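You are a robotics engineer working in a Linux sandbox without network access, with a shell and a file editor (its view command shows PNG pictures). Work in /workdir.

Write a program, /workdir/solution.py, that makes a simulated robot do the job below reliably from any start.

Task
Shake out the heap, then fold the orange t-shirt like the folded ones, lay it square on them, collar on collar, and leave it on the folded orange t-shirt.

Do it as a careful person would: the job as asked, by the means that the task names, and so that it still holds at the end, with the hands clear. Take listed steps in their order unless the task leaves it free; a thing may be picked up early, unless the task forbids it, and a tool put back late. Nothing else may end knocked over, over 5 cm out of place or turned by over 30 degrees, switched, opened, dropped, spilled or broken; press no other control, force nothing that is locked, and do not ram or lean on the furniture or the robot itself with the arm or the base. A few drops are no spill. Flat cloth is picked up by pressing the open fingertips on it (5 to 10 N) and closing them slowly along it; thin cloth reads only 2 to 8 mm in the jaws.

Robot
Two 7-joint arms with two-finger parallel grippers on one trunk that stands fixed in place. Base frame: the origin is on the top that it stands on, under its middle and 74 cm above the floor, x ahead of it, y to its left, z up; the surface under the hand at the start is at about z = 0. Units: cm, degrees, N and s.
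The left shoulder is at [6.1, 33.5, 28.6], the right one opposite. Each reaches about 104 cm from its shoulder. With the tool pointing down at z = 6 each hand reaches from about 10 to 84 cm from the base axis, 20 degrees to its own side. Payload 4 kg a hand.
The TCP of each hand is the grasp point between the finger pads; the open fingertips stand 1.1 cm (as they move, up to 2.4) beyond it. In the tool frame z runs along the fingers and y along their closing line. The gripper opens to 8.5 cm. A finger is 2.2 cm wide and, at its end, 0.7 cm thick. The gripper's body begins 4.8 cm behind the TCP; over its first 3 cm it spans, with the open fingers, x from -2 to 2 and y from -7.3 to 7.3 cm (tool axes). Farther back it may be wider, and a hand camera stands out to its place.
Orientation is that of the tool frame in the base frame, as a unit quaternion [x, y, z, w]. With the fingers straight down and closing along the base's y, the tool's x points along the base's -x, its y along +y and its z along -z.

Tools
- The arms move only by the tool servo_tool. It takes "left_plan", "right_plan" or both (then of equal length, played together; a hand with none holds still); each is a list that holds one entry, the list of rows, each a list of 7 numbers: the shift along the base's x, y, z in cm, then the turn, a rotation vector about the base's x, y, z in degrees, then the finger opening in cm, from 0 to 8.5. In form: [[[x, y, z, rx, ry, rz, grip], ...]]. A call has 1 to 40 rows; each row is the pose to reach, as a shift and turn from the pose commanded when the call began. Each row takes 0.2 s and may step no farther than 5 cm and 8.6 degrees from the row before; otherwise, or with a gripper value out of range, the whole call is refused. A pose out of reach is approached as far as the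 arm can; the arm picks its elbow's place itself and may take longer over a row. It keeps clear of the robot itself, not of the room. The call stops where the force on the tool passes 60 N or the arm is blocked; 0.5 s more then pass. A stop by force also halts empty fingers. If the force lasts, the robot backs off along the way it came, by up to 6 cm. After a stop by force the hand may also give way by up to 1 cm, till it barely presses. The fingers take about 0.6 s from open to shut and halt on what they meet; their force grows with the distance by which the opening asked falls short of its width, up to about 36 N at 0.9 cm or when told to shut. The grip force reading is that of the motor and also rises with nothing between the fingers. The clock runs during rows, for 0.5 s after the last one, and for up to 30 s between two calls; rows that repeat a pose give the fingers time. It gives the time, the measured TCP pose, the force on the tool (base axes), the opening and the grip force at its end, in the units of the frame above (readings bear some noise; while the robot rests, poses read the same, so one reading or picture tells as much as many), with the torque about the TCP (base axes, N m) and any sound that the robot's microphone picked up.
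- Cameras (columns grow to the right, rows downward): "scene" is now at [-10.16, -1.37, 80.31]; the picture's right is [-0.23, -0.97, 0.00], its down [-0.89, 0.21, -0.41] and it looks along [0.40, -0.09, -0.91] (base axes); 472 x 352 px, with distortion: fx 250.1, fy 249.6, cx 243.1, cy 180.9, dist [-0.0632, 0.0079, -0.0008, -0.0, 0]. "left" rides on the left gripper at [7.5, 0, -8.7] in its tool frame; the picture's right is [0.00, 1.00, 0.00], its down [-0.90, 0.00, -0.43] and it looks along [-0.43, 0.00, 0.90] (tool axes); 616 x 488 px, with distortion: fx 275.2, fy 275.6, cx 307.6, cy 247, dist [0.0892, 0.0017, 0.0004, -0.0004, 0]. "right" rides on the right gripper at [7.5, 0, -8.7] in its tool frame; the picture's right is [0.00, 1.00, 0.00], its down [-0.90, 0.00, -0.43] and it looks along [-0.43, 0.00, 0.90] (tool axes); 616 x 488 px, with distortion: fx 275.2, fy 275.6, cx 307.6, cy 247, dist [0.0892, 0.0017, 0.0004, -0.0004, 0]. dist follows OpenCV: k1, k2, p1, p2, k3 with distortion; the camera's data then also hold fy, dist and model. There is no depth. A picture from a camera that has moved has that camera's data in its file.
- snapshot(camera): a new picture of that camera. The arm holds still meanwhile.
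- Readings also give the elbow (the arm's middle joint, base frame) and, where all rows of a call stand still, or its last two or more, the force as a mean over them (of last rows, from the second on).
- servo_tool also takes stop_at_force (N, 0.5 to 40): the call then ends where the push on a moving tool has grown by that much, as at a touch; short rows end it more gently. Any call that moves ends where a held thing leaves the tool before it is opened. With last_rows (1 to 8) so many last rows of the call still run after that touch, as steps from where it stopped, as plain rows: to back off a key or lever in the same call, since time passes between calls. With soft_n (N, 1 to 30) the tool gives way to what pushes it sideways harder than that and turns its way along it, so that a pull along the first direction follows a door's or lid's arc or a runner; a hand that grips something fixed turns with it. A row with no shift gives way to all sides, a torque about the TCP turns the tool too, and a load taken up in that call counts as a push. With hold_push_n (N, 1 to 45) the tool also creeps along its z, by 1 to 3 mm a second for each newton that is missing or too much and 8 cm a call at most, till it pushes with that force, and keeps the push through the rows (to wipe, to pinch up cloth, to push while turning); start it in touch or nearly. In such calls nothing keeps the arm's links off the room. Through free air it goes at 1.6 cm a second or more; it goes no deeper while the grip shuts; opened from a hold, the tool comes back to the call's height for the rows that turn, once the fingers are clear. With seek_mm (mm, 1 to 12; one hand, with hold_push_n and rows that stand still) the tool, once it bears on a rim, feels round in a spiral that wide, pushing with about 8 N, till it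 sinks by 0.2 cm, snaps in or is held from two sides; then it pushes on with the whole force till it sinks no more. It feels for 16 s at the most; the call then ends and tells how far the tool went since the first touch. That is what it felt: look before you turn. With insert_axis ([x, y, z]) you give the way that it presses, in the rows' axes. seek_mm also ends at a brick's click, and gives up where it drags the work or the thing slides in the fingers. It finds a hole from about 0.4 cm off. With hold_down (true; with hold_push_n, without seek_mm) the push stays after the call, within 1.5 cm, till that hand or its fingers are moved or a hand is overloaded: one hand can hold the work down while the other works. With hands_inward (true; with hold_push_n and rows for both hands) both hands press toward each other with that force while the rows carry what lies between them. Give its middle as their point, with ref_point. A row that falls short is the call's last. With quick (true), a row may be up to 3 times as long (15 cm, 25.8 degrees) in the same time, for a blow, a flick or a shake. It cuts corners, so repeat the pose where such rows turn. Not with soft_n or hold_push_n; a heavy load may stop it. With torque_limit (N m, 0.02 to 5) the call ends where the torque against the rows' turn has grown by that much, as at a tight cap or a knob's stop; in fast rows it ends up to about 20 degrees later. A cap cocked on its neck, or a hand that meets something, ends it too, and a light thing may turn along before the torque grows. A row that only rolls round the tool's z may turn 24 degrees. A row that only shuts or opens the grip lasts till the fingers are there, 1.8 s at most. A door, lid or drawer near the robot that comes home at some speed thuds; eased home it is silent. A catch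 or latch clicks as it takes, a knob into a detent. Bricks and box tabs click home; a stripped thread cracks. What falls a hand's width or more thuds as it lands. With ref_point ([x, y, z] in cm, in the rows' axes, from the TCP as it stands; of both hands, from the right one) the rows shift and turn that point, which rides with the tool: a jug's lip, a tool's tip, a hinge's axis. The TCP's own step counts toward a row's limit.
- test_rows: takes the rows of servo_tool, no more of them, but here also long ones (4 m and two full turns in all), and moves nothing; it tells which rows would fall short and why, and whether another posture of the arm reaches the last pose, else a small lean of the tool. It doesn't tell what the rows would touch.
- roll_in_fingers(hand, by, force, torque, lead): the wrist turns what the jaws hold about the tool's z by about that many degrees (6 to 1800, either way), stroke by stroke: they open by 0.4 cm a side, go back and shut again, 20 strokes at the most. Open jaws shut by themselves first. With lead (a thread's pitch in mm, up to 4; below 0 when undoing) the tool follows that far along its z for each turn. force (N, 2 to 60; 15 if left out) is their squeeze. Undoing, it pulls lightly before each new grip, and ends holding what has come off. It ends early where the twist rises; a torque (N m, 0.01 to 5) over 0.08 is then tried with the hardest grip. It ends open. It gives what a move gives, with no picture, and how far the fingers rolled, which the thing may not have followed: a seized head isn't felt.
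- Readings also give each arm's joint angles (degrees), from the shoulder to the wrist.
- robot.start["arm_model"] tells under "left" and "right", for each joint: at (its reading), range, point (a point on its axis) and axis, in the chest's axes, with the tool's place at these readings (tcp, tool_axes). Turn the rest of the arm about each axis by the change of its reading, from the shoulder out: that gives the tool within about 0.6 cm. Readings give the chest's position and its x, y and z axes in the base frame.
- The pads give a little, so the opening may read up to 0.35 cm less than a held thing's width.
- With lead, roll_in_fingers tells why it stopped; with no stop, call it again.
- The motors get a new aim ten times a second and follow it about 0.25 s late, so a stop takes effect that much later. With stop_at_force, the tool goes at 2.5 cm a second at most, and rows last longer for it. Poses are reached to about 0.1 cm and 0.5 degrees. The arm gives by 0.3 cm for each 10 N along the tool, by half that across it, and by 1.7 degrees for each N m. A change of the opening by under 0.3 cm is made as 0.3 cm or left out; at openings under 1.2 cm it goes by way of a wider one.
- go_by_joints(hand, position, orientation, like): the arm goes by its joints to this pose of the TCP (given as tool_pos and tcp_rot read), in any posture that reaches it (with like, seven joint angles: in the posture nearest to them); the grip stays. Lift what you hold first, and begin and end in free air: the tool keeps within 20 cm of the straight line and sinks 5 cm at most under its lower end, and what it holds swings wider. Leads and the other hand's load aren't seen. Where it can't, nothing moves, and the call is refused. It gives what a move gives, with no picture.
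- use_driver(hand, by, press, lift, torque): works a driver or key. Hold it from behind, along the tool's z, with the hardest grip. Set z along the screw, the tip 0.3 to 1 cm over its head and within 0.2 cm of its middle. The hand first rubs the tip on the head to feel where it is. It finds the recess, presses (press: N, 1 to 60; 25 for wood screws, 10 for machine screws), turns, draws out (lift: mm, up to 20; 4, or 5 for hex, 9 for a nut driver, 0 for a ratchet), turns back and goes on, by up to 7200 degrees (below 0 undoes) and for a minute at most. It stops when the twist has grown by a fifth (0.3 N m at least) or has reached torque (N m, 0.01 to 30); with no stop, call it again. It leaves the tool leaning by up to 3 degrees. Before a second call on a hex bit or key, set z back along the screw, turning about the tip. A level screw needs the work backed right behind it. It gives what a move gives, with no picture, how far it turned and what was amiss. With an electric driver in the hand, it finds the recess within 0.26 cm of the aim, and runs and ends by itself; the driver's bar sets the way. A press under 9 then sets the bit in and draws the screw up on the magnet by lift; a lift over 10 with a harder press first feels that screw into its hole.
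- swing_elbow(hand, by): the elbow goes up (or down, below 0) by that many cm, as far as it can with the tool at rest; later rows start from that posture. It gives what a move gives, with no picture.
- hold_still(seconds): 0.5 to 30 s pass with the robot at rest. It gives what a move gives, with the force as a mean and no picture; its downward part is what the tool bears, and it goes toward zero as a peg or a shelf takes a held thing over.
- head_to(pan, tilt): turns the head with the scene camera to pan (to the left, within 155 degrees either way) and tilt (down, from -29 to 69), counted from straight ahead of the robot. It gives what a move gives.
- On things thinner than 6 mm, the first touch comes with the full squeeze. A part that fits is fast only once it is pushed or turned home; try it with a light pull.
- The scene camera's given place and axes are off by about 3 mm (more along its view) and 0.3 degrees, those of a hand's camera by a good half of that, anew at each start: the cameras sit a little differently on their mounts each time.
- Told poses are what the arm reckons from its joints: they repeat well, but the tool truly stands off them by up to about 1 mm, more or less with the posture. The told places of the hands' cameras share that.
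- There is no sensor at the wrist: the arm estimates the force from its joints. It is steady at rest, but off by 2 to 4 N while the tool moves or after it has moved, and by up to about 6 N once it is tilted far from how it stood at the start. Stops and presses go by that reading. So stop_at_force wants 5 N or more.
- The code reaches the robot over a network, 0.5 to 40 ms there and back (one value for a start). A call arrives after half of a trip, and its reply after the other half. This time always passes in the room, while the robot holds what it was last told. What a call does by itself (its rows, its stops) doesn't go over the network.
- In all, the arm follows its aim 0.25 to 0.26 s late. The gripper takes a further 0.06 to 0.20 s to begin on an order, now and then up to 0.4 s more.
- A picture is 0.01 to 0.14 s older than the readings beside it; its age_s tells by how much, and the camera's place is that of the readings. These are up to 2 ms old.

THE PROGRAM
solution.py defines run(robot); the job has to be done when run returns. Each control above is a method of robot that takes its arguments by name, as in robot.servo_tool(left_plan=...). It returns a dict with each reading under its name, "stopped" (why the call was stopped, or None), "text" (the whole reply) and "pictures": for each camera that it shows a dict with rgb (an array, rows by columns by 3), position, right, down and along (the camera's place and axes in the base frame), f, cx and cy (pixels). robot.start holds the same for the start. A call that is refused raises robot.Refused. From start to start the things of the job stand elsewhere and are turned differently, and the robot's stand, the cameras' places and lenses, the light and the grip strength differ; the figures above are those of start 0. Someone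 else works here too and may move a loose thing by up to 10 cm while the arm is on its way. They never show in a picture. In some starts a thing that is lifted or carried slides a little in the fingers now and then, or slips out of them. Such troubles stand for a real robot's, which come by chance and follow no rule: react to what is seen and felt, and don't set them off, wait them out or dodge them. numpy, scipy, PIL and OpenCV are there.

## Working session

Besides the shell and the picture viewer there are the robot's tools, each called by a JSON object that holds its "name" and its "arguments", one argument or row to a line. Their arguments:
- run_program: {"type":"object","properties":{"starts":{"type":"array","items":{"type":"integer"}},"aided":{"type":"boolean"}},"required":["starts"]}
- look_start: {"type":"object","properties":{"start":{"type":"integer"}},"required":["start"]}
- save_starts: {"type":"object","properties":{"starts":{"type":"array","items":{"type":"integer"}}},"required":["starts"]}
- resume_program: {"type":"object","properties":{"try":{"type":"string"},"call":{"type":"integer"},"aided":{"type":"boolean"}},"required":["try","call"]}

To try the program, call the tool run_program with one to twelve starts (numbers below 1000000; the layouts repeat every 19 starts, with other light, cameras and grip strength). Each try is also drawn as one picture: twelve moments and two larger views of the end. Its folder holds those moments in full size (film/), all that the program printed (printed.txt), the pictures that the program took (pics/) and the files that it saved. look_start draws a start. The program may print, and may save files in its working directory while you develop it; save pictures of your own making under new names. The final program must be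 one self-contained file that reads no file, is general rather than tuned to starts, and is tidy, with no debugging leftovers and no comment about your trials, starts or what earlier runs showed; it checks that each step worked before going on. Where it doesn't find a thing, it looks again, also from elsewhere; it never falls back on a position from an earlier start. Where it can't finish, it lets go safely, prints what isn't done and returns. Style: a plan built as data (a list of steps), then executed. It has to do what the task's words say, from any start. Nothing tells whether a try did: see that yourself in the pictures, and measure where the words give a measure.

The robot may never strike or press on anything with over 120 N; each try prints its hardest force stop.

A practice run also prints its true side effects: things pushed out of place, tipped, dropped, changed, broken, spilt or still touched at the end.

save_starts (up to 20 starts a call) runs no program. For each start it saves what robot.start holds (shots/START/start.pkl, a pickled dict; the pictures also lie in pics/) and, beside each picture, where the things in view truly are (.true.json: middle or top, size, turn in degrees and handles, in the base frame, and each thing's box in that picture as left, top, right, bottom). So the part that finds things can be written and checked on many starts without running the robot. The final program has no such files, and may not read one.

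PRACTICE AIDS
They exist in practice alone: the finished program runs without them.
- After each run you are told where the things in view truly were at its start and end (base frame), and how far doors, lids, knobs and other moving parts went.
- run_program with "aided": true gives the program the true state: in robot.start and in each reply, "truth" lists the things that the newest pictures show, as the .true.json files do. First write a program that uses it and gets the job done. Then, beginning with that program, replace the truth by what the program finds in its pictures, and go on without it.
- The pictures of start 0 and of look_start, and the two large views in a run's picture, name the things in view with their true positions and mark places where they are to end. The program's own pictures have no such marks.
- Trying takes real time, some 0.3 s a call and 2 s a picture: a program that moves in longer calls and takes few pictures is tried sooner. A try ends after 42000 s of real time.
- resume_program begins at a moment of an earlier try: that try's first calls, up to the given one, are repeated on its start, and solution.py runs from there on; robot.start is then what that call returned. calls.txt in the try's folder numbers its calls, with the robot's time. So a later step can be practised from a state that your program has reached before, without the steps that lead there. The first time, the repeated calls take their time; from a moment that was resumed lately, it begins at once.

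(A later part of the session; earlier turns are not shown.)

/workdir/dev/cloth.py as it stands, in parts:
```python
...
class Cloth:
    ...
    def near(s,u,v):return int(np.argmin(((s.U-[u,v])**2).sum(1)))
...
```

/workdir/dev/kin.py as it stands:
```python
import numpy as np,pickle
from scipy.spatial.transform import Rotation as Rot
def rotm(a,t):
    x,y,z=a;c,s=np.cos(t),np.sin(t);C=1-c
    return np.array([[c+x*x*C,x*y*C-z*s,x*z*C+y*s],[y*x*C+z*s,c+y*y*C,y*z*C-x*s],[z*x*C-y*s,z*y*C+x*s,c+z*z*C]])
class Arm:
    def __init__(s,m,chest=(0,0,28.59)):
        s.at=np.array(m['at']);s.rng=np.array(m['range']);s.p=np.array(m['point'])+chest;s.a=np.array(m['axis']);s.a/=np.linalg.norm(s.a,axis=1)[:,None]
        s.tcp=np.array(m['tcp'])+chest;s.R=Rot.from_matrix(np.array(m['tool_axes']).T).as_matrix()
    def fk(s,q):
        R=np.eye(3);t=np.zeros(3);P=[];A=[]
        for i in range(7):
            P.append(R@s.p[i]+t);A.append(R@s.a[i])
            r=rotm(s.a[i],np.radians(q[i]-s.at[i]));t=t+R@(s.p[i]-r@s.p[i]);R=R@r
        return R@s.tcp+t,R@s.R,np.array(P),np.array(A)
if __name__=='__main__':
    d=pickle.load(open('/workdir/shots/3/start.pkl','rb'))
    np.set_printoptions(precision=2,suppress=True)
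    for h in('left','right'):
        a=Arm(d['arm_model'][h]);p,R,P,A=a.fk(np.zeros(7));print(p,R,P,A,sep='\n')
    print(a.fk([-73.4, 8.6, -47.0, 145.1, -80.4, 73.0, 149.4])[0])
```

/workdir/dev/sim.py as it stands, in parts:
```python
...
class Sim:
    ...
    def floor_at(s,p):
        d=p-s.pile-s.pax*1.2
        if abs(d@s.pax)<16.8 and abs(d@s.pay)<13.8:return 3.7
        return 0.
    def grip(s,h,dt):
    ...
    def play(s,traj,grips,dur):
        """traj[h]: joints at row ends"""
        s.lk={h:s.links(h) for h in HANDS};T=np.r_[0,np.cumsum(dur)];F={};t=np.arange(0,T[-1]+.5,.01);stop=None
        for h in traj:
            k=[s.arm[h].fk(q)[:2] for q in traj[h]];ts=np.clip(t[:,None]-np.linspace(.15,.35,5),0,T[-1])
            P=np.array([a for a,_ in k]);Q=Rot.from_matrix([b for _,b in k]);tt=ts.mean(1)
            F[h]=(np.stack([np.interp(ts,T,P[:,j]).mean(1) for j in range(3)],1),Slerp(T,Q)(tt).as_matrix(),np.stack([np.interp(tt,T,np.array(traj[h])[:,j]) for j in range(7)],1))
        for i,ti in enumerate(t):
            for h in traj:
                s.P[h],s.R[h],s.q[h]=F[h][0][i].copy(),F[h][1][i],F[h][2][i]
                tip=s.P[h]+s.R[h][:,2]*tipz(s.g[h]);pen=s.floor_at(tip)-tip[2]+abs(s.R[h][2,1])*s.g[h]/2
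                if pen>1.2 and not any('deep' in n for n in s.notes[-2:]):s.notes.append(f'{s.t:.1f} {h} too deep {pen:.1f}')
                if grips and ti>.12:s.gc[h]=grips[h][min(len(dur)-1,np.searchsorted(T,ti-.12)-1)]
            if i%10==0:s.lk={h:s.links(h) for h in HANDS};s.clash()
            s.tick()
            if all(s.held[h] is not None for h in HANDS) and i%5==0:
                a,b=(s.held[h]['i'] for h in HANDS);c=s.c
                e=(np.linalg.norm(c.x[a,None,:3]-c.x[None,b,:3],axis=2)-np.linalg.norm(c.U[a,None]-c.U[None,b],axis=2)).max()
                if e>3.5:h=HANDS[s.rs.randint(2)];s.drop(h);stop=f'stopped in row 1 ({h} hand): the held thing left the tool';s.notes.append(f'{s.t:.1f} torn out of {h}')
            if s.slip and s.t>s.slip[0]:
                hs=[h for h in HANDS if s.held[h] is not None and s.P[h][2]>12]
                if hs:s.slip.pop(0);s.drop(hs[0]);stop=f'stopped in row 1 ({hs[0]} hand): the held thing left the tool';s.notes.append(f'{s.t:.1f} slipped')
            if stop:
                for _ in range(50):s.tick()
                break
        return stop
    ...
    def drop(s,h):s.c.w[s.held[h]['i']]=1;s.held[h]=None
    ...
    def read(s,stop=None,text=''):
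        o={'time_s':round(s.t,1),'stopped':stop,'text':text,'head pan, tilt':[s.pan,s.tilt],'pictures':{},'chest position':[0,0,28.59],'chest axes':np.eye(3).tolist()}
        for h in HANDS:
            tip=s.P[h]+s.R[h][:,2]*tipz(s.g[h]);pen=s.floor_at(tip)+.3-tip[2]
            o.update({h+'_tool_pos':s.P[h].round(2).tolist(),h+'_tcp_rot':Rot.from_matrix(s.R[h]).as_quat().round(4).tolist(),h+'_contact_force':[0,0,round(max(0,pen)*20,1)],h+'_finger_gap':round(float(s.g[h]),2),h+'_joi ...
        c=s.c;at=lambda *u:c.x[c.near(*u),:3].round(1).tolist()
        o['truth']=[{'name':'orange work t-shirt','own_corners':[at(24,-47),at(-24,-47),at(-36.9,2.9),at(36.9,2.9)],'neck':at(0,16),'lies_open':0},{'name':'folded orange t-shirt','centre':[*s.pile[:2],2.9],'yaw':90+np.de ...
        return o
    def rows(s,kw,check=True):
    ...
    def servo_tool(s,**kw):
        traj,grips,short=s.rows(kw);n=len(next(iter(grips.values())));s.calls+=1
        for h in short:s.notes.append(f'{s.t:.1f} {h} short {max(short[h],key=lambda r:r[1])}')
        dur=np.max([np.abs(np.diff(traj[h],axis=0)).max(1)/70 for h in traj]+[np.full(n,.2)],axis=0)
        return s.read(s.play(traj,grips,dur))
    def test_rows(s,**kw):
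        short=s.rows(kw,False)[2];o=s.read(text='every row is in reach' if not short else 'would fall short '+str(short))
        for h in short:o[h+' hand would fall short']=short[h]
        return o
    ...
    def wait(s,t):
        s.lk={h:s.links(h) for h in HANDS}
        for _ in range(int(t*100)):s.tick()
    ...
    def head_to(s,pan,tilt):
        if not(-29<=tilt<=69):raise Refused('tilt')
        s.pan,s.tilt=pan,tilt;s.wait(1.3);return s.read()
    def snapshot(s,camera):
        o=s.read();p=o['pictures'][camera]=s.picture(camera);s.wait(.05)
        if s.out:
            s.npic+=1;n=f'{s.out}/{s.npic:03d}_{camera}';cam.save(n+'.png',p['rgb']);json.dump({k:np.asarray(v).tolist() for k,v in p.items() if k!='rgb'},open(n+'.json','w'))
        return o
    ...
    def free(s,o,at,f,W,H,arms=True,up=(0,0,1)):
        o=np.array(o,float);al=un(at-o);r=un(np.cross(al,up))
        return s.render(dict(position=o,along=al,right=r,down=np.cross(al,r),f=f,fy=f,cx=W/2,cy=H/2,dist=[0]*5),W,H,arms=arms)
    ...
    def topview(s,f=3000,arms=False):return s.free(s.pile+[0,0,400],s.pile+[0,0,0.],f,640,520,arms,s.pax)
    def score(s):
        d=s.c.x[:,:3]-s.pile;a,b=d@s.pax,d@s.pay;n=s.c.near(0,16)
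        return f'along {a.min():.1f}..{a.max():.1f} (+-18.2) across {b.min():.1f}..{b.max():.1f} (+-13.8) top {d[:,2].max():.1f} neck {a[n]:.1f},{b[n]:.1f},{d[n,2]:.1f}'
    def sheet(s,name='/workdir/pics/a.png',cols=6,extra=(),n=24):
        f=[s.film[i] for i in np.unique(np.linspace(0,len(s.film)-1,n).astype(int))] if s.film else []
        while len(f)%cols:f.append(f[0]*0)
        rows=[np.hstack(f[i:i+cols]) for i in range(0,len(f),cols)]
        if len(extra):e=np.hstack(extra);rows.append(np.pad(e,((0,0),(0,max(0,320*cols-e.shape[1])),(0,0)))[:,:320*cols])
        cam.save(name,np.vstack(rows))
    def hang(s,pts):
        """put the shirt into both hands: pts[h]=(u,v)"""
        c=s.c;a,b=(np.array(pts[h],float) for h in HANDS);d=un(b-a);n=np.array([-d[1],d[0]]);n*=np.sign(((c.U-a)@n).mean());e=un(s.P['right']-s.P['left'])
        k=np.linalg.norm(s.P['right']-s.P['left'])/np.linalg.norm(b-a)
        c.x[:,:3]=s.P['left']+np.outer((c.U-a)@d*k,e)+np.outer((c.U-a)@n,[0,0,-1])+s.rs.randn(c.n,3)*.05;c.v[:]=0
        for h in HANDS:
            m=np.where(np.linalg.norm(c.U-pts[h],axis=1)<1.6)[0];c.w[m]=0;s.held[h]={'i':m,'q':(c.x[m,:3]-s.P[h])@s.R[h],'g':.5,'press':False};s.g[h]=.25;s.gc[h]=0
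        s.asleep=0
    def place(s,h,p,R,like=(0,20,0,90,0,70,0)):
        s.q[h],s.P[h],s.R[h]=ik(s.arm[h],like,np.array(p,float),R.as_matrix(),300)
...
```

View /workdir/pics/a.png

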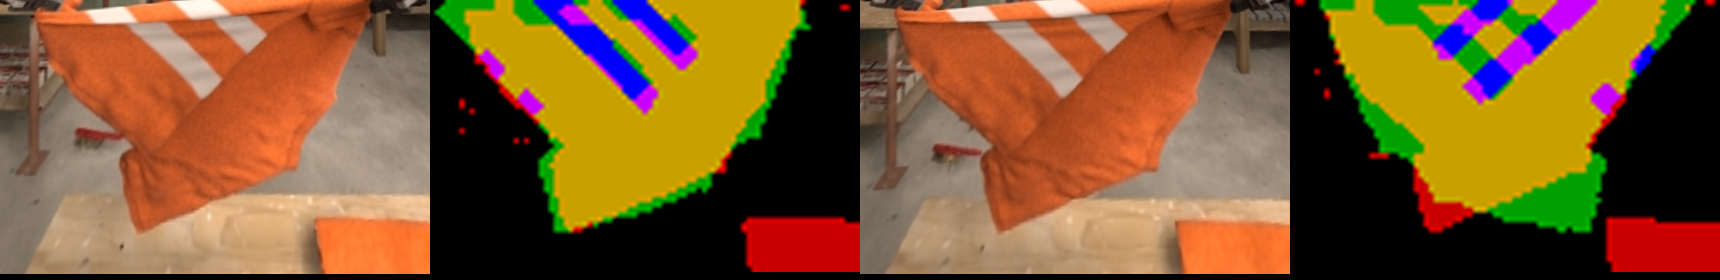

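```bash
cd /workdir
cat > dev/base2.py <<'E'
import time
import numpy as np, cv2
from scipy.spatial.transform import Rotation as Rot
HANDS=('left','right');SIDE={'left':1,'right':-1};UP=np.array([0,0,1.])
def unit(v):
    v=np.asarray(v,float);return v/np.linalg.norm(v)
def tipz(g):return float(np.interp(g,[0,2,4,6,8.5],[2.4,2.33,2.14,1.8,1.1]))
def project(p,P):
    d=np.asarray(P,float)-p['position'];z=d@p['along'];x=d@p['right']/z;y=d@p['down']/z
    k1,k2,p1,p2,k3=p['dist'];r=x*x+y*y;g=1+k1*r+k2*r*r+k3*r**3
    uv=np.stack([(x*g+2*p1*x*y+p2*(r+2*x*x))*p['f']+p['cx'],(y*g+p1*(r+2*y*y)+2*p2*x*y)*p['fy']+p['cy']],-1)
    uv[(z<1)|(r>3)]=-1e4
    return uv
def orange(rgb):
    r,g,b=np.moveaxis(rgb.astype(np.float32)+4,-1,0);return (r>1.42*g)&(g>1.35*b)
class Bot:
    def __init__(s,robot):
        s.r=robot;s.last=robot.start;s.t0=time.time();s.verb=True
        s.grip={h:(s.last[h+'_finger_gap'] if s.last[h+'_finger_gap']>2 else 0) for h in HANDS};s.grip={h:min(g,8.5) for h,g in s.grip.items()}
        s.sh={h:np.array([6.05,33.5*SIDE[h],28.6]) for h in HANDS}
    def pos(s,h):return np.array(s.last[h+'_tool_pos'])
    def rot(s,h):return Rot.from_quat(s.last[h+'_tcp_rot'])
    def log(s,tag=''):
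        l=s.last
        if not s.verb:return
        print(f"[{time.time()-s.t0:.0f}s sim {l['time_s']}] {tag} {(l.get('stopped') or '')[:90]}",*[f"\n   {h[0]} {np.round(l[h+'_tool_pos'],1).tolist()} F{l[h+'_contact_force']} gap {l[h+'_finger_gap']} q{np.round(l[h+'_joint angles']).astype(int).tolist()}" for h in HANDS],flush=True)
        t=s.truth()
        if t:print('   T',t['own_corners'],t['neck'])
    def truth(s,name='orange work t-shirt'):
        return ([t for t in s.last.get('truth') or [] if t['name']==name]+[None])[0]
    def aim(s,h,p,z=-UP,jaw=None):
        c=np.asarray(p,float)-s.sh[h];n=np.linalg.norm(c);c=c/n;z=unit(z)
        lo,hi=(np.arccos(np.clip((n*n+31*31-d*d)/(62*n),-1,1)) for d in(29,67))
        t=np.clip(np.arccos(z@c),lo,hi);z=c*np.cos(t)+unit(z-c*(z@c))*np.sin(t)
        w=c*n-31*z;nat=unit(np.cross(w,UP));nat=unit(nat-z*(nat@z))
        y=nat if jaw is None else unit(jaw-z*(np.asarray(jaw)@z));y=y if y@nat>=0 else -y
        return Rot.from_matrix(np.stack([np.cross(y,z),y,z],1))
    def aim_flat(s,h,p,jaw,lean0=0):
        best=None
        for turn in range(-90,91,10):
            y=Rot.from_euler('z',turn,degrees=True).apply(unit(jaw));y=y if y@np.cross(p-s.sh[h],UP)>0 else -y
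            for lean in range(-40,41,4):
                z=Rot.from_rotvec(y*lean,degrees=True).apply(-UP);d=[np.linalg.norm(p+UP*k-31*z-s.sh[h]) for k in(2,8)]
                cost=abs(turn)+abs(lean-lean0)*1.5+100*(max(0,28-min(d))+max(0,max(d)-69))
                if best is None or cost<best[0]:best=cost,y,z
        _,y,z=best;return Rot.from_matrix(np.stack([np.cross(y,z),y,z],1))
    def path(s,ways,step=4.8,turn=8.4,tag='',**kw):
        cur={h:(s.pos(h),s.rot(h),s.grip[h]) for h in HANDS};used=[h for h in HANDS if any(h in w for w in ways)];rows={h:[] for h in used}
        if step>5:kw['quick']=True
        for w in ways:
            nx={h:tuple(c if v is None else v for c,v in zip(cur[h],(tuple(w.get(h,()))+(None,)*3)[:3])) for h in HANDS};n=w.get('n',1)
            for h in used:n=max(n,int(np.ceil(np.linalg.norm(np.array(nx[h][0])-cur[h][0])/w.get('step',step))),int(np.ceil(np.degrees((nx[h][1]*cur[h][1].inv()).magnitude())/turn)))
            for h in used:
                d=(nx[h][1]*cur[h][1].inv()).as_rotvec()
                rows[h]+=[(cur[h][0]+(np.array(nx[h][0])-cur[h][0])*i/n,Rot.from_rotvec(d*i/n)*cur[h][1],nx[h][2]) for i in range(1,n+1)]
            cur={h:(np.array(nx[h][0],float),)+nx[h][1:] for h in HANDS}
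        for a in range(0,len(rows[used[0]]),40):
            plan={}
            for h in used:
                p0,r0=s.pos(h),s.rot(h)
                plan[h+'_plan']=[[[*map(float,p-p0),*map(float,(r*r0.inv()).as_rotvec(degrees=True)),float(g)] for p,r,g in rows[h][a:a+40]]];s.grip[h]=rows[h][a:a+40][-1][2]
            t=s.r.test_rows(**plan)['text']
            if 'short' in t:print('TEST',tag,t[:500])
            s.last=s.r.servo_tool(**plan,**kw)
            if s.last['stopped']:break
        s.log(f'{tag} ({len(rows[used[0]])} rows)')
        if s.last['stopped'] and 'stop_at_force' not in kw:raise RuntimeError(s.last['stopped'])
        if not s.last['stopped']:
            for h in used:
                e=np.linalg.norm(s.pos(h)-cur[h][0])
                if e>3:raise RuntimeError(f'{h} short by {e}')
        return s.last
    def fast(s,ways,**kw):return s.path(ways,step=9,turn=15,**kw)
    def snap(s,c):
        o=s.r.snapshot(camera=c);s.last=dict(s.last,truth=o.get('truth') or s.last.get('truth'));p=o['pictures'][c]
        for k in('position','right','down','along'):p[k]=np.array(p[k])
        return p
    def head(s,pan,tilt):s.last=s.r.head_to(pan=pan,tilt=tilt)
    def unwind(s,hands=HANDS):
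        q={h:s.last[h+'_joint angles'][6] for h in hands};r={h:s.rot(h) for h in hands}
        s.path([{h:(None,r[h]*Rot.from_rotvec([0,0,-q[h]*k/2],degrees=True)) for h in hands} for k in(1,2)],turn=23,tag='unwind')
    def pinch(s,pts,g=4.5,over=7,press=.05,tag='pinch'):
        """pts: hand -> (point on the support, jaw direction)"""
        R={h:s.aim_flat(h,p,j) for h,(p,j) in pts.items()}
        at=lambda h,g,up:(pts[h][0]-R[h].as_matrix()[:,2]*tipz(g)+UP*(up+abs(R[h].as_matrix()[2,0])*1.0),R[h],g)
        s.fast([{h:at(h,g,over) for h in pts},dict({h:at(h,g,1.5) for h in pts},step=4),{h:at(h,g,-press) for h in pts}],tag=tag+' down')
        return at
    def shut(s,at,hands,g=4.5,press=.05,tag='shut'):
        s.path([{h:at(h,g/2,-press) for h in hands},{h:at(h,0,-press+.1) for h in hands}],tag=tag)
E
cat > dev/x1.py <<'E'
def heap_corner(b,c):
    p=b.snap('left');S=5;X,Y=np.meshgrid(np.arange(c[0]-25,c[0]+25,1/S),np.arange(c[1]-25,c[1]+25,1/S),indexing='ij')
    uv=project(p,np.stack([X,Y,X*0+.4],-1)).astype(np.float32);m=orange(cv2.remap(p['rgb'],uv[...,0],uv[...,1],cv2.INTER_LINEAR)).astype(np.uint8)
    C=max(cv2.findContours(m,cv2.RETR_EXTERNAL,cv2.CHAIN_APPROX_NONE)[0],key=len)[:,0];P=np.c_[X[C[:,1],C[:,0]],Y[C[:,1],C[:,0]]]
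    inw=(np.roll(P,15,0)+np.roll(P,-15,0))/2-P;i=np.argmax(P@[-.6,-.8]+1.5*np.linalg.norm(inw,axis=1))
    return np.r_[P[i],0],np.r_[unit(inw[i]),0]
def phase1(b):
    c=np.array(b.truth()['centre']);b.unwind()
    v=np.array([max(c[0]-4,24 if abs(c[1]-45)<25 else 0),c[1]-14,26]);w=np.array([36,-32,45.])
    b.fast([{'left':(v,b.aim('left',v,[.3,0,-1],[0,1,0])),'right':(w,b.aim('right',w,[.4,.6,-.7]))}],tag='view')
    p,d=heap_corner(b,c);print('corner',p,d)
    at=b.pinch({'left':(p+d*2,np.cross(d,UP))},g=5.5,over=12);b.snap('left');b.shut(at,['left'],5.5)
    top=np.array([48,14,90.]);m=(b.pos('left')+top)/2;m[2]=35;w=np.array([40,-20,32.])
    b.path([{'left':(m,b.aim('left',m,[.3,-.1,-1]))},{'left':(top,b.aim('left',top,[1,-.4,-.2])),'right':(w,b.aim('right',w,[.4,.85,-.35]))}],step=7,turn=12,tag='lift')
    b.head(8,30);b.snap('scene');b.snap('right')
    T=np.array(b.truth()['own_corners']);k=T[:,2].argmin();t=T[k];D=top[2]-t[2];print('lowest',k,t,D)
    z=unit([.4,.85,-.3]);R=b.aim('right',t,z);t=t+UP*2.2
    b.fast([{'right':(t-z*11,R,8.5)}],tag='near');b.snap('scene');b.snap('right');t=np.array(b.truth()['own_corners'][k])+UP*2.2
    b.path([{'right':(t+z*.3,R,8.5)},{'right':(None,None,0),'n':2}],tag='grab')
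    L=D-5;hold=lambda x,z,zz,y0=0:{h:(q,b.aim(h,q,[zz,-.45*SIDE[h],-.6])) for h in HANDS for q in[np.array([x,y0+SIDE[h]*L/2,z])]}
    b.path([hold(50,58,.7)],step=7,turn=12,tag='spread');b.snap('scene')
    return k,L
def phase1b(b,k,L,y0):
    hold=lambda x,z,zz:{h:(q,b.aim(h,q,[zz,-.3*SIDE[h],-.8])) for h in HANDS for q in[np.array([x,y0+SIDE[h]*L/2,z])]}
    b.path([hold(60,50,.7),hold(26,16,0)],step=7,turn=12,tag='lay')
    q=b.pos('left')+[4,-4,14];b.fast([{'left':(None,None,6),'n':2},{'left':(q,b.aim('left',q,[.2,-.2,-1]),6)}],tag='release')
    b.head(0,52);b.snap('scene');b.snap('left')
    T=np.array(b.truth()['own_corners']);t=T[1-k].copy();t[2]=0 if t[2]<2.5 else 3.7
    d=unit([-1,.35,0]);at=b.pinch({'left':(t+d*2.5,np.cross(d,UP))});b.snap('left');b.shut(at,['left'])
def frame(b):
    f=max([t for t in b.last['truth'] if t['name'].startswith('folded')],key=lambda t:t['centre'][2]);a=np.radians(f['yaw']-90)
    A=np.array([np.cos(a),np.sin(a),0]);B=np.cross(UP,A);c=np.r_[f['centre'][:2],0];return A,B,lambda a,w,z:c+A*a+B*w+UP*z
def phase2a(b,A,B,W,w=21.5):
    both=lambda a,z,fw,g=None,w=w,**k:dict({h:(q,b.aim(h,q,A*fw-UP-B*SIDE[h]*.15,B),g) for h in HANDS for q in[W(a,w*SIDE[h],z)]},**k)
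    m=(b.pos('left')+b.pos('right'))/2;m[2]=45
    b.path([{h:(q,b.aim(h,q,[.3,0,-1],[0,1,0])) for h in HANDS for q in[m+[0,SIDE[h]*18,0]]},both(8,76,1.5)],step=7,turn=12,tag='hem hold')
    b.path([both(14,78,1.5),both(4,72,1.5),both(14,78,1.5),both(8,76,1.5),both(8,76,1.5,n=3)],step=14,turn=20,tag='shake')
    b.head(float(np.degrees(np.arctan2(W(8,0,0)[1],W(8,0,0)[0]+16))),40);b.snap('scene')
    b.path([both(26,71,1.5),both(16,66,1.3),both(-19,32.5,.3),both(9,7.5,0)],step=5.5,turn=10,tag='half fold')
    b.fast([both(9,7.5,0,4,n=2),both(10,14,0,4),both(0,30,.2,4,w=32)],tag='release')
    b.head(float(np.degrees(np.arctan2(W(0,0,0)[1],W(0,0,0)[0]+16))),56);[b.snap(c) for c in('scene','left','right')]
def phase2b(b,A,B,W,cuffs,fold=-17.5):
    at=b.pinch({h:(cuffs[h],A) for h in HANDS},tag='cuffs');[b.snap(c) for c in HANDS];b.shut(at,HANDS)
    o=W(0,0,0)
    for h in HANDS:
        k=SIDE[h];a=(cuffs[h]-o)@A;r=abs((cuffs[h]-o)@B)-13+1;ways=[]
        for t in np.linspace(.5,3.0,5):q=W(a,k*(13+r*np.cos(t)),7+(r-3)*np.sin(t));ways.append({h:(q,b.aim(h,q,-UP,A))})
        q=W(a-4,24*k,24)
        b.path(ways+[{h:(None,None,4),'n':2},{h:(W(a,k*(13-r),17),None,4)},{h:(q,b.aim(h,q,-UP,A),4)}],step=7,turn=12,tag='fold '+h);b.snap('scene')
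    [b.snap(c) for c in HANDS]
def phase2c(b,A,B,W,fold=-17.5):
    at=b.pinch({h:(W(fold+1.5,10.5*SIDE[h],3.9),A) for h in HANDS},g=5.5,tag='end');[b.snap(c) for c in HANDS];b.shut(at,HANDS,5.5)
    both=lambda a,z,fw,g=None,w=10.5,**k:dict({h:(q,b.aim(h,q,A*fw-UP-B*SIDE[h]*.2,A),g) for h in HANDS for q in[W(a,w*SIDE[h],z)]},**k)
    b.path([both(-8,26,0),both(-12,43,.2),both(-20,41,.2)],tag='lift');b.snap('scene')
    b.path([both(16,7.5,0)],tag='lay');b.snap('scene')
    b.fast([both(16,7.5,0,5,n=2),both(17,14,0,5),both(-5,32,.2,5,w=30)],tag='release');[b.snap(c) for c in('scene','left','right')]
def cuff_truth(b,A,B,W):
    T=np.array(b.truth()['own_corners'][2:]);o=W(0,0,0);out={}
    for t in T:
        k=np.sign((t-o)@B);p=t-A*4.5-B*k*4.5;p[2]=0 if abs((p-o)@B)>15 else 3.7;out['left' if k>0 else 'right']=p
    return out
E
cat > dev/l1.py <<'E'
import sys;sys.path.insert(0,'/workdir/dev')
from sim import *
exec(open('/workdir/dev/base2.py').read());exec(open('/workdir/dev/x1.py').read())
s=Sim(int(sys.argv[1]),out='/tmp',heap=False);s.every=.5
c=s.c;c.x[:,:3]=np.c_[-c.U[:,1],c.U[:,0],np.full(c.n,.3)]+[200,0,0];s.asleep=99
b=Bot(s);b.verb=False;A,B,W=frame(b)
top=np.array([48,14,90.]);s.place('left',top,b.aim('left',top,[1,-.4,-.2]));w=np.array([48,-50,90.]);s.place('right',w,b.aim('right',w,[1,0,0]))
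s.hang({'left':(7,17.5),'right':(-22,-45)});s.drop('right');s.g['right']=s.gc['right']=8.5
w=np.array([40,-20,32.]);s.place('right',w,b.aim('right',w,[.4,.85,-.35]));c.damp=4;s.wait(2.5);c.damp=1.2;s.film=[];b.last=s.read();b.grip['left']=0
try:
    T=np.array(b.truth()['own_corners']);k=T[:,2].argmin();t=T[k];D=top[2]-t[2];print('lowest',k,t,D)
    z=unit([.4,.85,-.3]);R=b.aim('right',t,z);t=t+UP*2.2
    b.fast([{'right':(t-z*11,R,8.5)}],tag='near');b.snap('scene');b.snap('right');t=np.array(b.truth()['own_corners'][k])+UP*2.2
    b.path([{'right':(t+z*.3,R,8.5)},{'right':(None,None,0),'n':2}],tag='grab')
    L=D-7;hold=lambda x,z,zz,y0=0:{h:(q,b.aim(h,q,[zz,-.45*SIDE[h],-.6])) for h in HANDS for q in[np.array([x,y0+SIDE[h]*L/2,z])]}
    b.path([hold(50,58,.7)],step=7,turn=12,tag='spread');b.snap('scene');TV=[]
    phase1b(b,k,L,s.pile[1]+24+L/2-21);phase2a(b,A,B,W);TV=[s.topview(2200)];phase2b(b,A,B,W,cuff_truth(b,A,B,W));TV+=[s.topview(2200)];phase2c(b,A,B,W);TV+=[s.topview(2200)]
except RuntimeError as e:print(e)
print(s.score(),s.t,*s.notes,sep='\n');s.sheet(extra=[t[100:420] for t in TV],n=18);im=cv2.imread('/workdir/pics/a.png');cv2.imwrite('/workdir/pics/a.png',cv2.resize(im,None,fx=.75,fy=.75,interpolation=cv2.INTER_AREA))
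E
time python3 dev/l1.py 8
```

```text
lowest 1 [49.3  7.7 17.4] 72.6Traceback (most recent call last):
  File "/workdir/dev/l1.py", line 17, in <module>
    phase1b(b,k,L,s.pile[1]+24+L/2-21);phase2a(b,A,B,W);TV=[s.topview(2200)];phase2b(b,A,B,W,cuff_truth(b,A,B,W));TV+=[s.topview(2200)];phase2c(b,A,B,W);TV+=[s.topview(2200)]
                                       ~~~~~~~^^^^^^^^^
  File "<string>", line 37, in phase2a
  File "<string>", line 64, in path
  File "/workdir/dev/sim.py", line 173, in servo_tool
    return s.read(s.play(traj,grips,dur))
                  ~~~~~~^^^^^^^^^^^^^^^^
  File "/workdir/dev/sim.py", line 117, in play
    F[h]=(np.stack([np.interp(ts,T,P[:,j]).mean(1) for j in range(3)],1),Slerp(T,Q)(tt).as_matrix(),np.stack([np.interp(tt,T,np.array(traj[h])[:,j]) for j in range(7)],1))
                                                                         ~~~~~~~~~~^^^^
  File "scipy/spatial/transform/_rotation.pyx", line 3816, in scipy.spatial.transform._rotation.Slerp.__call__
ValueError: Interpolation times must be within the range [0.0, 1.6709335886895138], both inclusive.

real	0m30.243s
user	0m30.264s
sys	0m0.378s
```

View /workdir/pics/a.png

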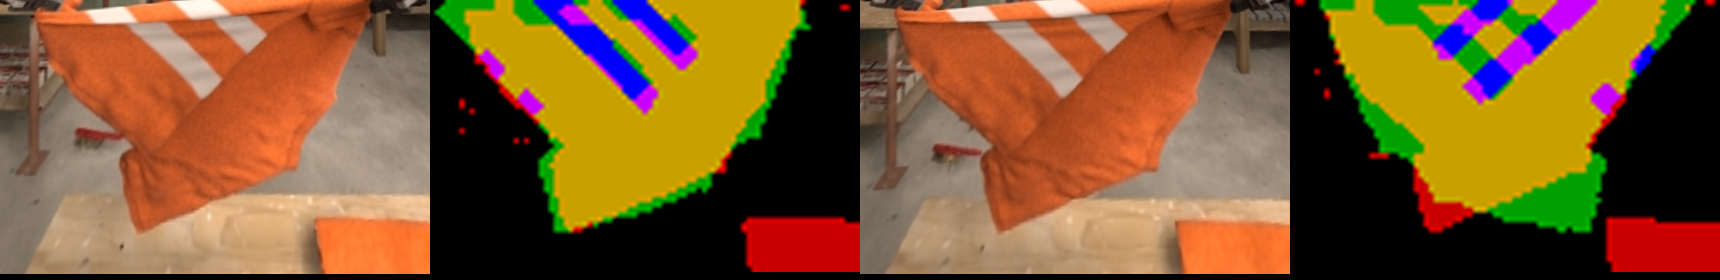

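```bash
cd /workdir; sed -i 's/tt=ts.mean(1)/tt=ts.mean(1).clip(0,T[-1])/' dev/sim.py; rm pics/a.png; time python3 dev/l1.py 8
```

```text
lowest 1 [49.3  7.7 17.4] 72.6
along -15.0..21.2 (+-18.2) across -17.6..20.5 (+-13.8) top 7.8 neck 18.9,0.3,0.4
53.17999999999799
5.6 right grips 1 at [(-24, -44)]
17.2 left grips 6 at [(20, -48), (20, -44), (24, -44)]
35.6 left grips 29 at [(16, -36), (20, -36), (20, -32), (20, -8), (20, -4), (28, -8), (28, -4), (32, -12), (32, -8), (32, -4)]
35.6 right grips 26 at [(-32, 0), (-32, 4), (-32, 8), (-28, -4), (-28, 0), (-28, 8), (-24, -40), (-24, -36), (-24, -4), (-24, 0)]
real	1m9.829s
user	1m11.953s
sys	0m0.591s
```

View /workdir/pics/a.png

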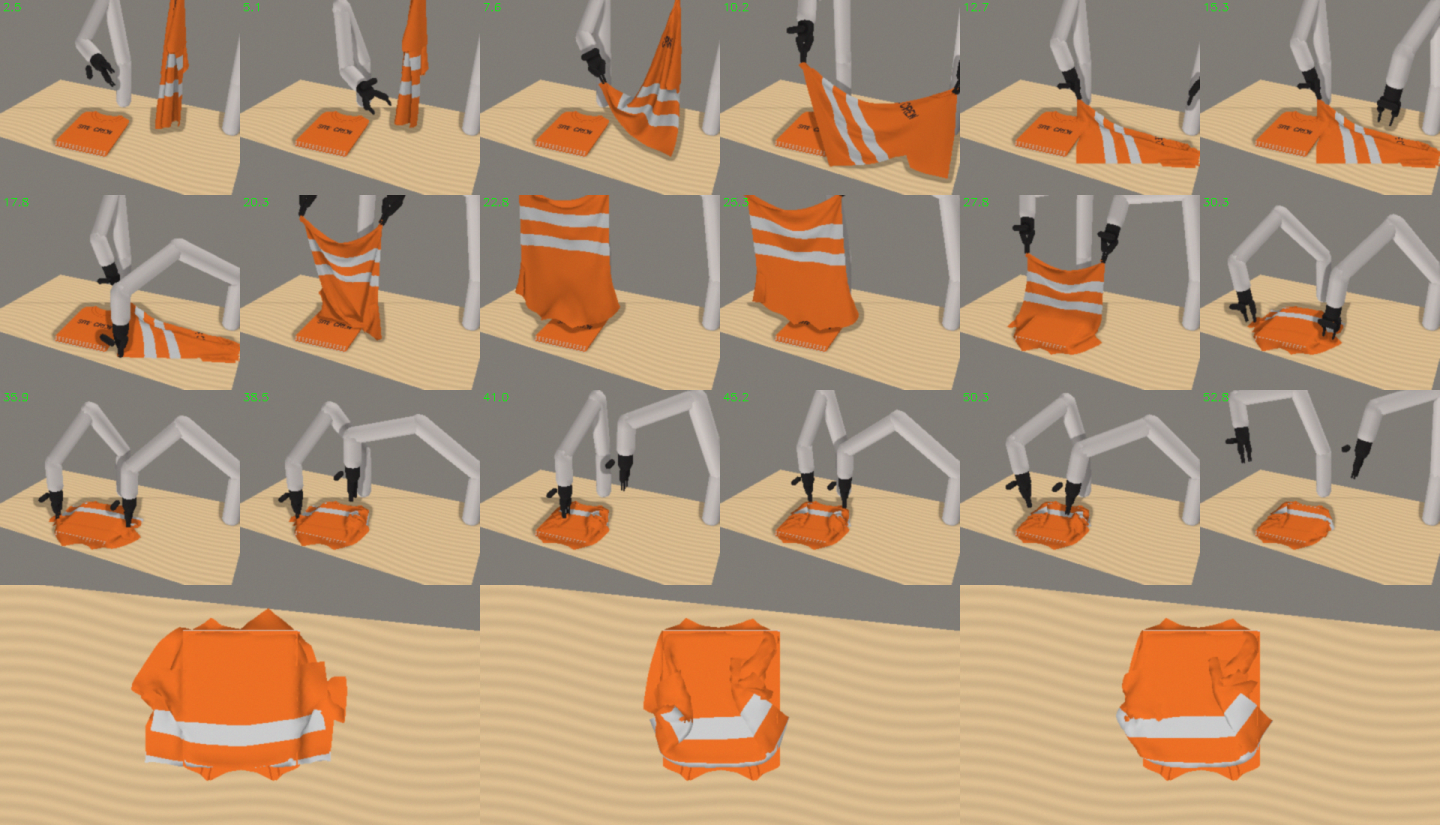

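```bash
cd /workdir
cat > dev/l2.py <<'E'
import sys;sys.path.insert(0,'/workdir/dev')
from sim import *
exec(open('/workdir/dev/base2.py').read());exec(open('/workdir/dev/x1.py').read())
def small(s,TV,n=12,k=.75,name='/workdir/pics/a.png'):
    s.sheet(name,extra=TV,n=n);im=cv2.imread(name);cv2.imwrite(name,cv2.resize(im,None,fx=k,fy=k,interpolation=cv2.INTER_AREA))
def tv(s,c,f=2400):return s.free(np.r_[c[:2],400],np.r_[c[:2],0],f,640,320,False,(1,0,0))
if __name__=='__main__':
  s=Sim(int(sys.argv[1]),out='/tmp',heap=False,Lb=float(sys.argv[2]));s.every=.4;c=s.c;b=Bot(s);b.verb=False;A,B,W=frame(b);X,Y=np.eye(3)[:2]
  ym=s.pile[1]+float(sys.argv[3]);ys={'left':ym+30.2,'right':ym-28.2}
  def line(x,z,ln=0,g=None,**k):return dict({h:(q,b.aim(h,q,-UP-Y*SIDE[h]*.4+X*ln,X),g) for h in HANDS for q in[np.array([x,ys[h],z+(2.5 if h=='right' and ys[h]<s.pile[1]+12 else 0)])]},**k)
  for h in HANDS:s.place(h,*line(45,62)[h][:2],like=(0,20,0,90,0,70,90*SIDE[h]))
  s.hang({'left':(14,13.5),'right':(14,-45)})
  m=c.U[:,0]>14;d=c.U[:,0]-14;c.x[:,2]=s.P['left'][2]+(c.U[:,1]-13.5)/-58.5*(s.P['right'][2]-s.P['left'][2])-abs(d);c.x[:,0]=45-np.tanh(d)*.5
  for h in HANDS:H=s.held[h];H['q']=(c.x[H['i'],:3]-s.P[h])@s.R[h]
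  c.damp=4;s.wait(1.5);c.damp=1.2;s.film=[];b.last=s.read();b.grip={h:0 for h in HANDS}
  sg=-1;x2=52;TV=[]
  try:
    b.path([line(x2+sg*26,54),line(x2-sg*1,28.5),line(x2+sg*26,5.5,-sg*.5)],tag='S')
    b.fast([line(x2+sg*26,5.5,-sg*.5,3.5,n=2),line(x2+sg*30,13,-sg*.5,3.5)])
    TV+=[tv(s,np.array([40,ym]))]
    at=lambda u,v:c.x[c.near(u,v),:3]*[1,1,0]
    pts={'left':(at(-11,-17),Y),'right':(at(11,-17),Y)} if sys.argv[4]=='a' else {'right':(at(-11,-17),Y),'left':(at(11,-17),Y)}
    for h in HANDS:pts[h][0][2]=s.floor_at(pts[h][0])+.3
    f=b.pinch(pts);b.shut(f,HANDS);mid=(b.pos('left')+b.pos('right'))/2;e=unit(b.pos('left')-b.pos('right'));a0=np.arctan2(e[1],e[0]);a1=np.arctan2(B[1],B[0]);w=np.linalg.norm(b.pos('left')-b.pos('right'))/2
    def pair(m,a,ln=0,g=None,**k):
        e=np.array([np.cos(a),np.sin(a),0]);n=np.cross(e,UP);return dict({h:(q,b.aim(h,q,-UP-e*SIDE[h]*.2+n*ln,n),g) for h in HANDS for q in[m+e*SIDE[h]*w]},**k)
    print(np.degrees([a0,a1]));a0=a1+(a0-a1+np.pi)%(2*np.pi)-np.pi;top=mid*[1,1,0]+UP*45
    b.path([pair(mid+UP*8,a0),pair(top,a0)]+[pair(top+(W(-21,0,44)-top)*t,a0+(a1-a0)*t) for t in(.33,.67,1)]+[pair(W(16,0,7.5),a1,-.4)])
    b.fast([pair(W(16,0,7.5),a1,-.4,4,n=2),pair(W(19,0,15),a1,-.4,4)])
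    TV+=[s.topview(2400)[100:420]]
  except RuntimeError as e:print(e)
  print(s.score(),s.t,*s.notes,sep='\n');small(s,TV,18)
E
time python3 dev/l2.py 8 1.3 30 a
```

```text
TEST S would fall short {'left': [(1, np.float64(1.1), [130.0, -55.0, 14.0, 81.0, 57.0, 117.0, 175.0]), (2, np.float64(2.2), [127.0, -55.0, 14.0, 82.0, 50.0, 117.0, 175.0]), (3, np.float64(3.3), [124.0, -55.0, 15.0, 83.0, 42.0, 117.0, 175.0]), (4, np.float64(4.4), [123.0, -55.0, 15.0, 84.0, 35.0, 117.0, 175.0]), (5, np.float64(5.4), [122.0, -55.0, 16.0, 86.0, 28.0, 117.0, 175.0]), (6, np.float64(5.2), [125.0, -59.0, 19.0, 90.0, 32.0, 117.0, 175.0]), (7, np.float64(5.3), [129.0, -63.0, 21.0, 93.0, 37.0,
left short by 4.1051552954790855
along -19.0..15.5 (+-18.2) across -3.7..60.9 (+-13.8) top 7.8 neck 5.0,57.5,0.2
6.4699999999999065
1.5 left short (13, np.float64(10.6), [141.0, -85.0, 37.0, 105.0, 72.0, 117.0, 175.0])
6.3 left hits table -0.5
real	0m9.711s
user	0m9.560s
sys	0m0.275s
```

View /workdir/pics/a.png

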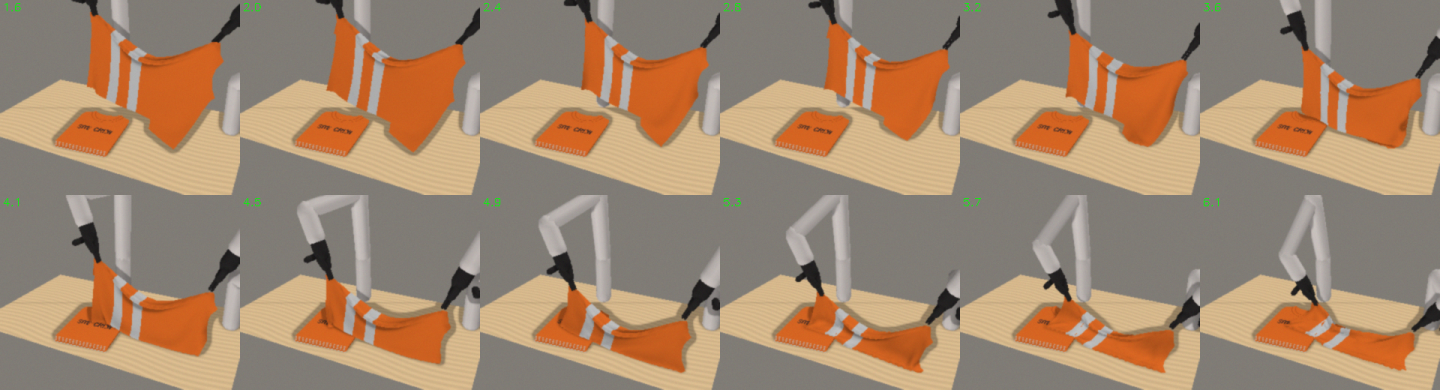

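```bash
cd /workdir; python3 - <<'E'
s=open('dev/base2.py').read()
a=s.index('    def aim(s');b=s.index('    def path(s')
s=s[:a]+'''    def aim(s,h,p,z=-UP,cam=None):
        c=np.asarray(p,float)-s.sh[h];n=np.linalg.norm(c);c=c/n;z=unit(z)
        lo,hi=(np.arccos(np.clip((n*n+31*31-d*d)/(62*n),-1,1)) for d in(29,67))
        t=np.clip(np.arccos(z@c),lo,hi);z=c*np.cos(t)+unit(z-c*(z@c))*np.sin(t)
        y=np.cross(c*n-31*z if cam is None else cam,UP);y=unit(y-z*(y@z))
        return Rot.from_matrix(np.stack([np.cross(y,z),y,z],1))
    def aim_flat(s,h,p,cam,lean0=0):
        best=None
        for turn in range(-90,91,10):
            y=Rot.from_euler('z',turn,degrees=True).apply(unit(np.cross(cam,UP)))
            for lean in range(-40,41,4):
                z=Rot.from_rotvec(y*lean,degrees=True).apply(-UP);d=[np.linalg.norm(p+UP*k-31*z-s.sh[h]) for k in(2,8)]
                cost=abs(turn)+abs(lean-lean0)*1.5+100*(max(0,28-min(d))+max(0,max(d)-69))
                if best is None or cost<best[0]:best=cost,y,z
        _,y,z=best;return Rot.from_matrix(np.stack([np.cross(y,z),y,z],1))
'''+s[b:]
open('dev/base2.py','w').write(s)
s=open('dev/l2.py').read()
s=s.replace("X*ln,X),g)","X*ln,-Y*SIDE[h]),g)").replace("(at(-11,-17),Y)","(at(-11,-17),X)").replace("(at(11,-17),Y)","(at(11,-17),X)").replace("n*ln,n),g)","n*ln,e*np.sign(np.cos(a0))),g)")
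open('dev/l2.py','w').write(s)
E
time python3 dev/l2.py 8 1.3 30 a
```

```text
[ -1.27361946 100.        ]
along -17.5..17.8 (+-18.2) across -16.1..20.8 (+-13.8) top 6.3 neck -16.2,-0.7,3.3
21.850000000000616
12.1 left grips 14 at [(-16, -20), (-16, -16), (-16, -12), (-12, -20), (-12, -16)]
12.1 right grips 12 at [(8, -16), (12, -16), (16, -16), (20, -16)]
real	0m27.615s
user	0m28.003s
sys	0m0.304s
```

View /workdir/pics/a.png

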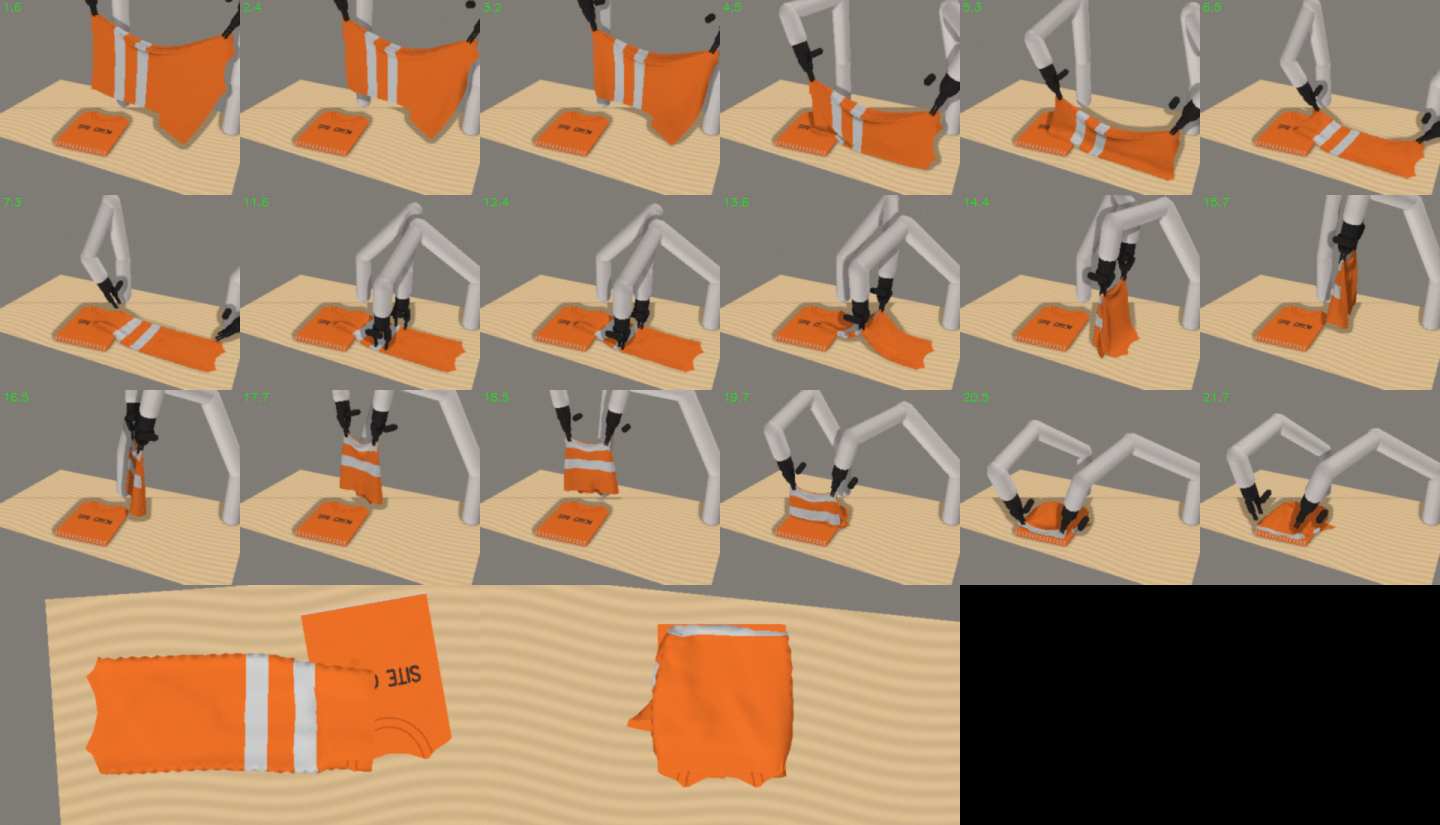

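```bash
cd /workdir
cat > dev/l3.py <<'E'
import sys;sys.path.insert(0,'/workdir/dev')
from l2 import *
s=Sim(int(sys.argv[1]),out='/tmp',heap=False,Lb=float(sys.argv[2]));s.every=.4;c=s.c;b=Bot(s);b.verb=False;A,B,W=frame(b);X,Y=np.eye(3)[:2]
ym=s.pile[1]+float(sys.argv[3])
def line(x,z,ln=0,g=None,**k):return dict({h:(q,b.aim(h,q,-UP-Y*SIDE[h]*.3+X*ln,-Y*SIDE[h]),g) for h in HANDS for q in[np.array([x,ym+SIDE[h]*22.3,z])]},**k)
for h in HANDS:s.place(h,*line(30,46)[h][:2],like=(0,20,0,90,0,70,0))
s.hang({'left':(22,-16),'right':(-22,-16)})
d=c.U[:,1]+16;c.x[:,2]=46-abs(d);c.x[:,0]=30-np.tanh(d)*.5
for h in HANDS:H=s.held[h];H['q']=(c.x[H['i'],:3]-s.P[h])@s.R[h]
c.damp=4;s.wait(1.5);c.damp=1.2;s.film=[];b.last=s.read();b.grip={h:0 for h in HANDS};TV=[]
try:
    b.path([line(18,39),line(52,4.5,-.4)],tag='half')
    b.fast([line(52,4.5,-.4,3.5,n=2),line(55,13,-.4,3.5)])
    TV+=[tv(s,np.array([40,ym]))]
    at=lambda u,v:c.x[c.near(u,v),:3]*[1,1,0]
    pts={'left':(at(14,11.5),X),'right':(at(14,-13),-X)}
    for h in HANDS:pts[h][0][2]=s.floor_at(pts[h][0])+.3
    f=b.pinch(pts);b.shut(f,HANDS);L=np.linalg.norm(b.pos('left')-b.pos('right'));mid=(b.pos('left')+b.pos('right'))/2
    def pair(m,ln=0,g=None,**k):return dict({h:(q,b.aim(h,q,-UP+A*SIDE[h]*.1-B*ln,A*SIDE[h]),g) for h in HANDS for q in[m-A*SIDE[h]*L/2]},**k)
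    b.path([pair(mid+UP*8),pair(W(2,14,60),.7),pair(W(2,12,57),.7),pair(W(2,-14,32),.7),pair(W(2,13,7),.6)],tag='S')
    b.fast([pair(W(2,13,7),.6,4,n=2),pair(W(2,18,15),.6,4)])
    TV+=[s.topview(2400)[100:420],s.free(W(30,40,25),W(0,0,3),700,640,320,False)]
except RuntimeError as e:print(e)
print(s.score(),s.t,*s.notes,sep='\n');small(s,TV,12,name=f'/workdir/pics/{sys.argv[4]}.png')
E
(python3 dev/l3.py 8 1.3 25 a > /tmp/a.txt 2>&1 &  python3 dev/l3.py 0 1.9 30 b > /tmp/b.txt 2>&1; wait); cut -c1-300 /tmp/a.txt /tmp/b.txt; python3 -c "
import cv2,numpy as np
cv2.imwrite('pics/a.png',np.vstack([cv2.imread('pics/a.png'),cv2.imread('pics/b.png')[-240:]]))"
```

```text
along -16.2..18.1 (+-18.2) across -14.1..14.2 (+-13.8) top 5.7 neck -14.1,-0.8,3.8
18.020000000000017
4.6 right too deep 1.2
9.1 left grips 14 at [(12, -44), (12, 8), (12, 12), (16, -44), (16, 8), (16, 12)]
9.1 right grips 13 at [(12, -24), (12, -20), (12, -12), (16, -24), (16, -12)]
11.9 arms clash 0.7
along -16.5..18.1 (+-18.2) across -13.8..14.2 (+-13.8) top 6.2 neck -14.1,-0.5,3.8
18.060000000000024
4.6 right too deep 1.2
9.1 left grips 14 at [(12, -48), (12, -44), (12, 8), (12, 12), (16, -48), (16, -44), (16, 8), (16, 12)]
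9.1 right grips 13 at [(12, -24), (12, -20), (12, -12), (16, -24), (16, -12)]
12.3 arms clash 0.3
```

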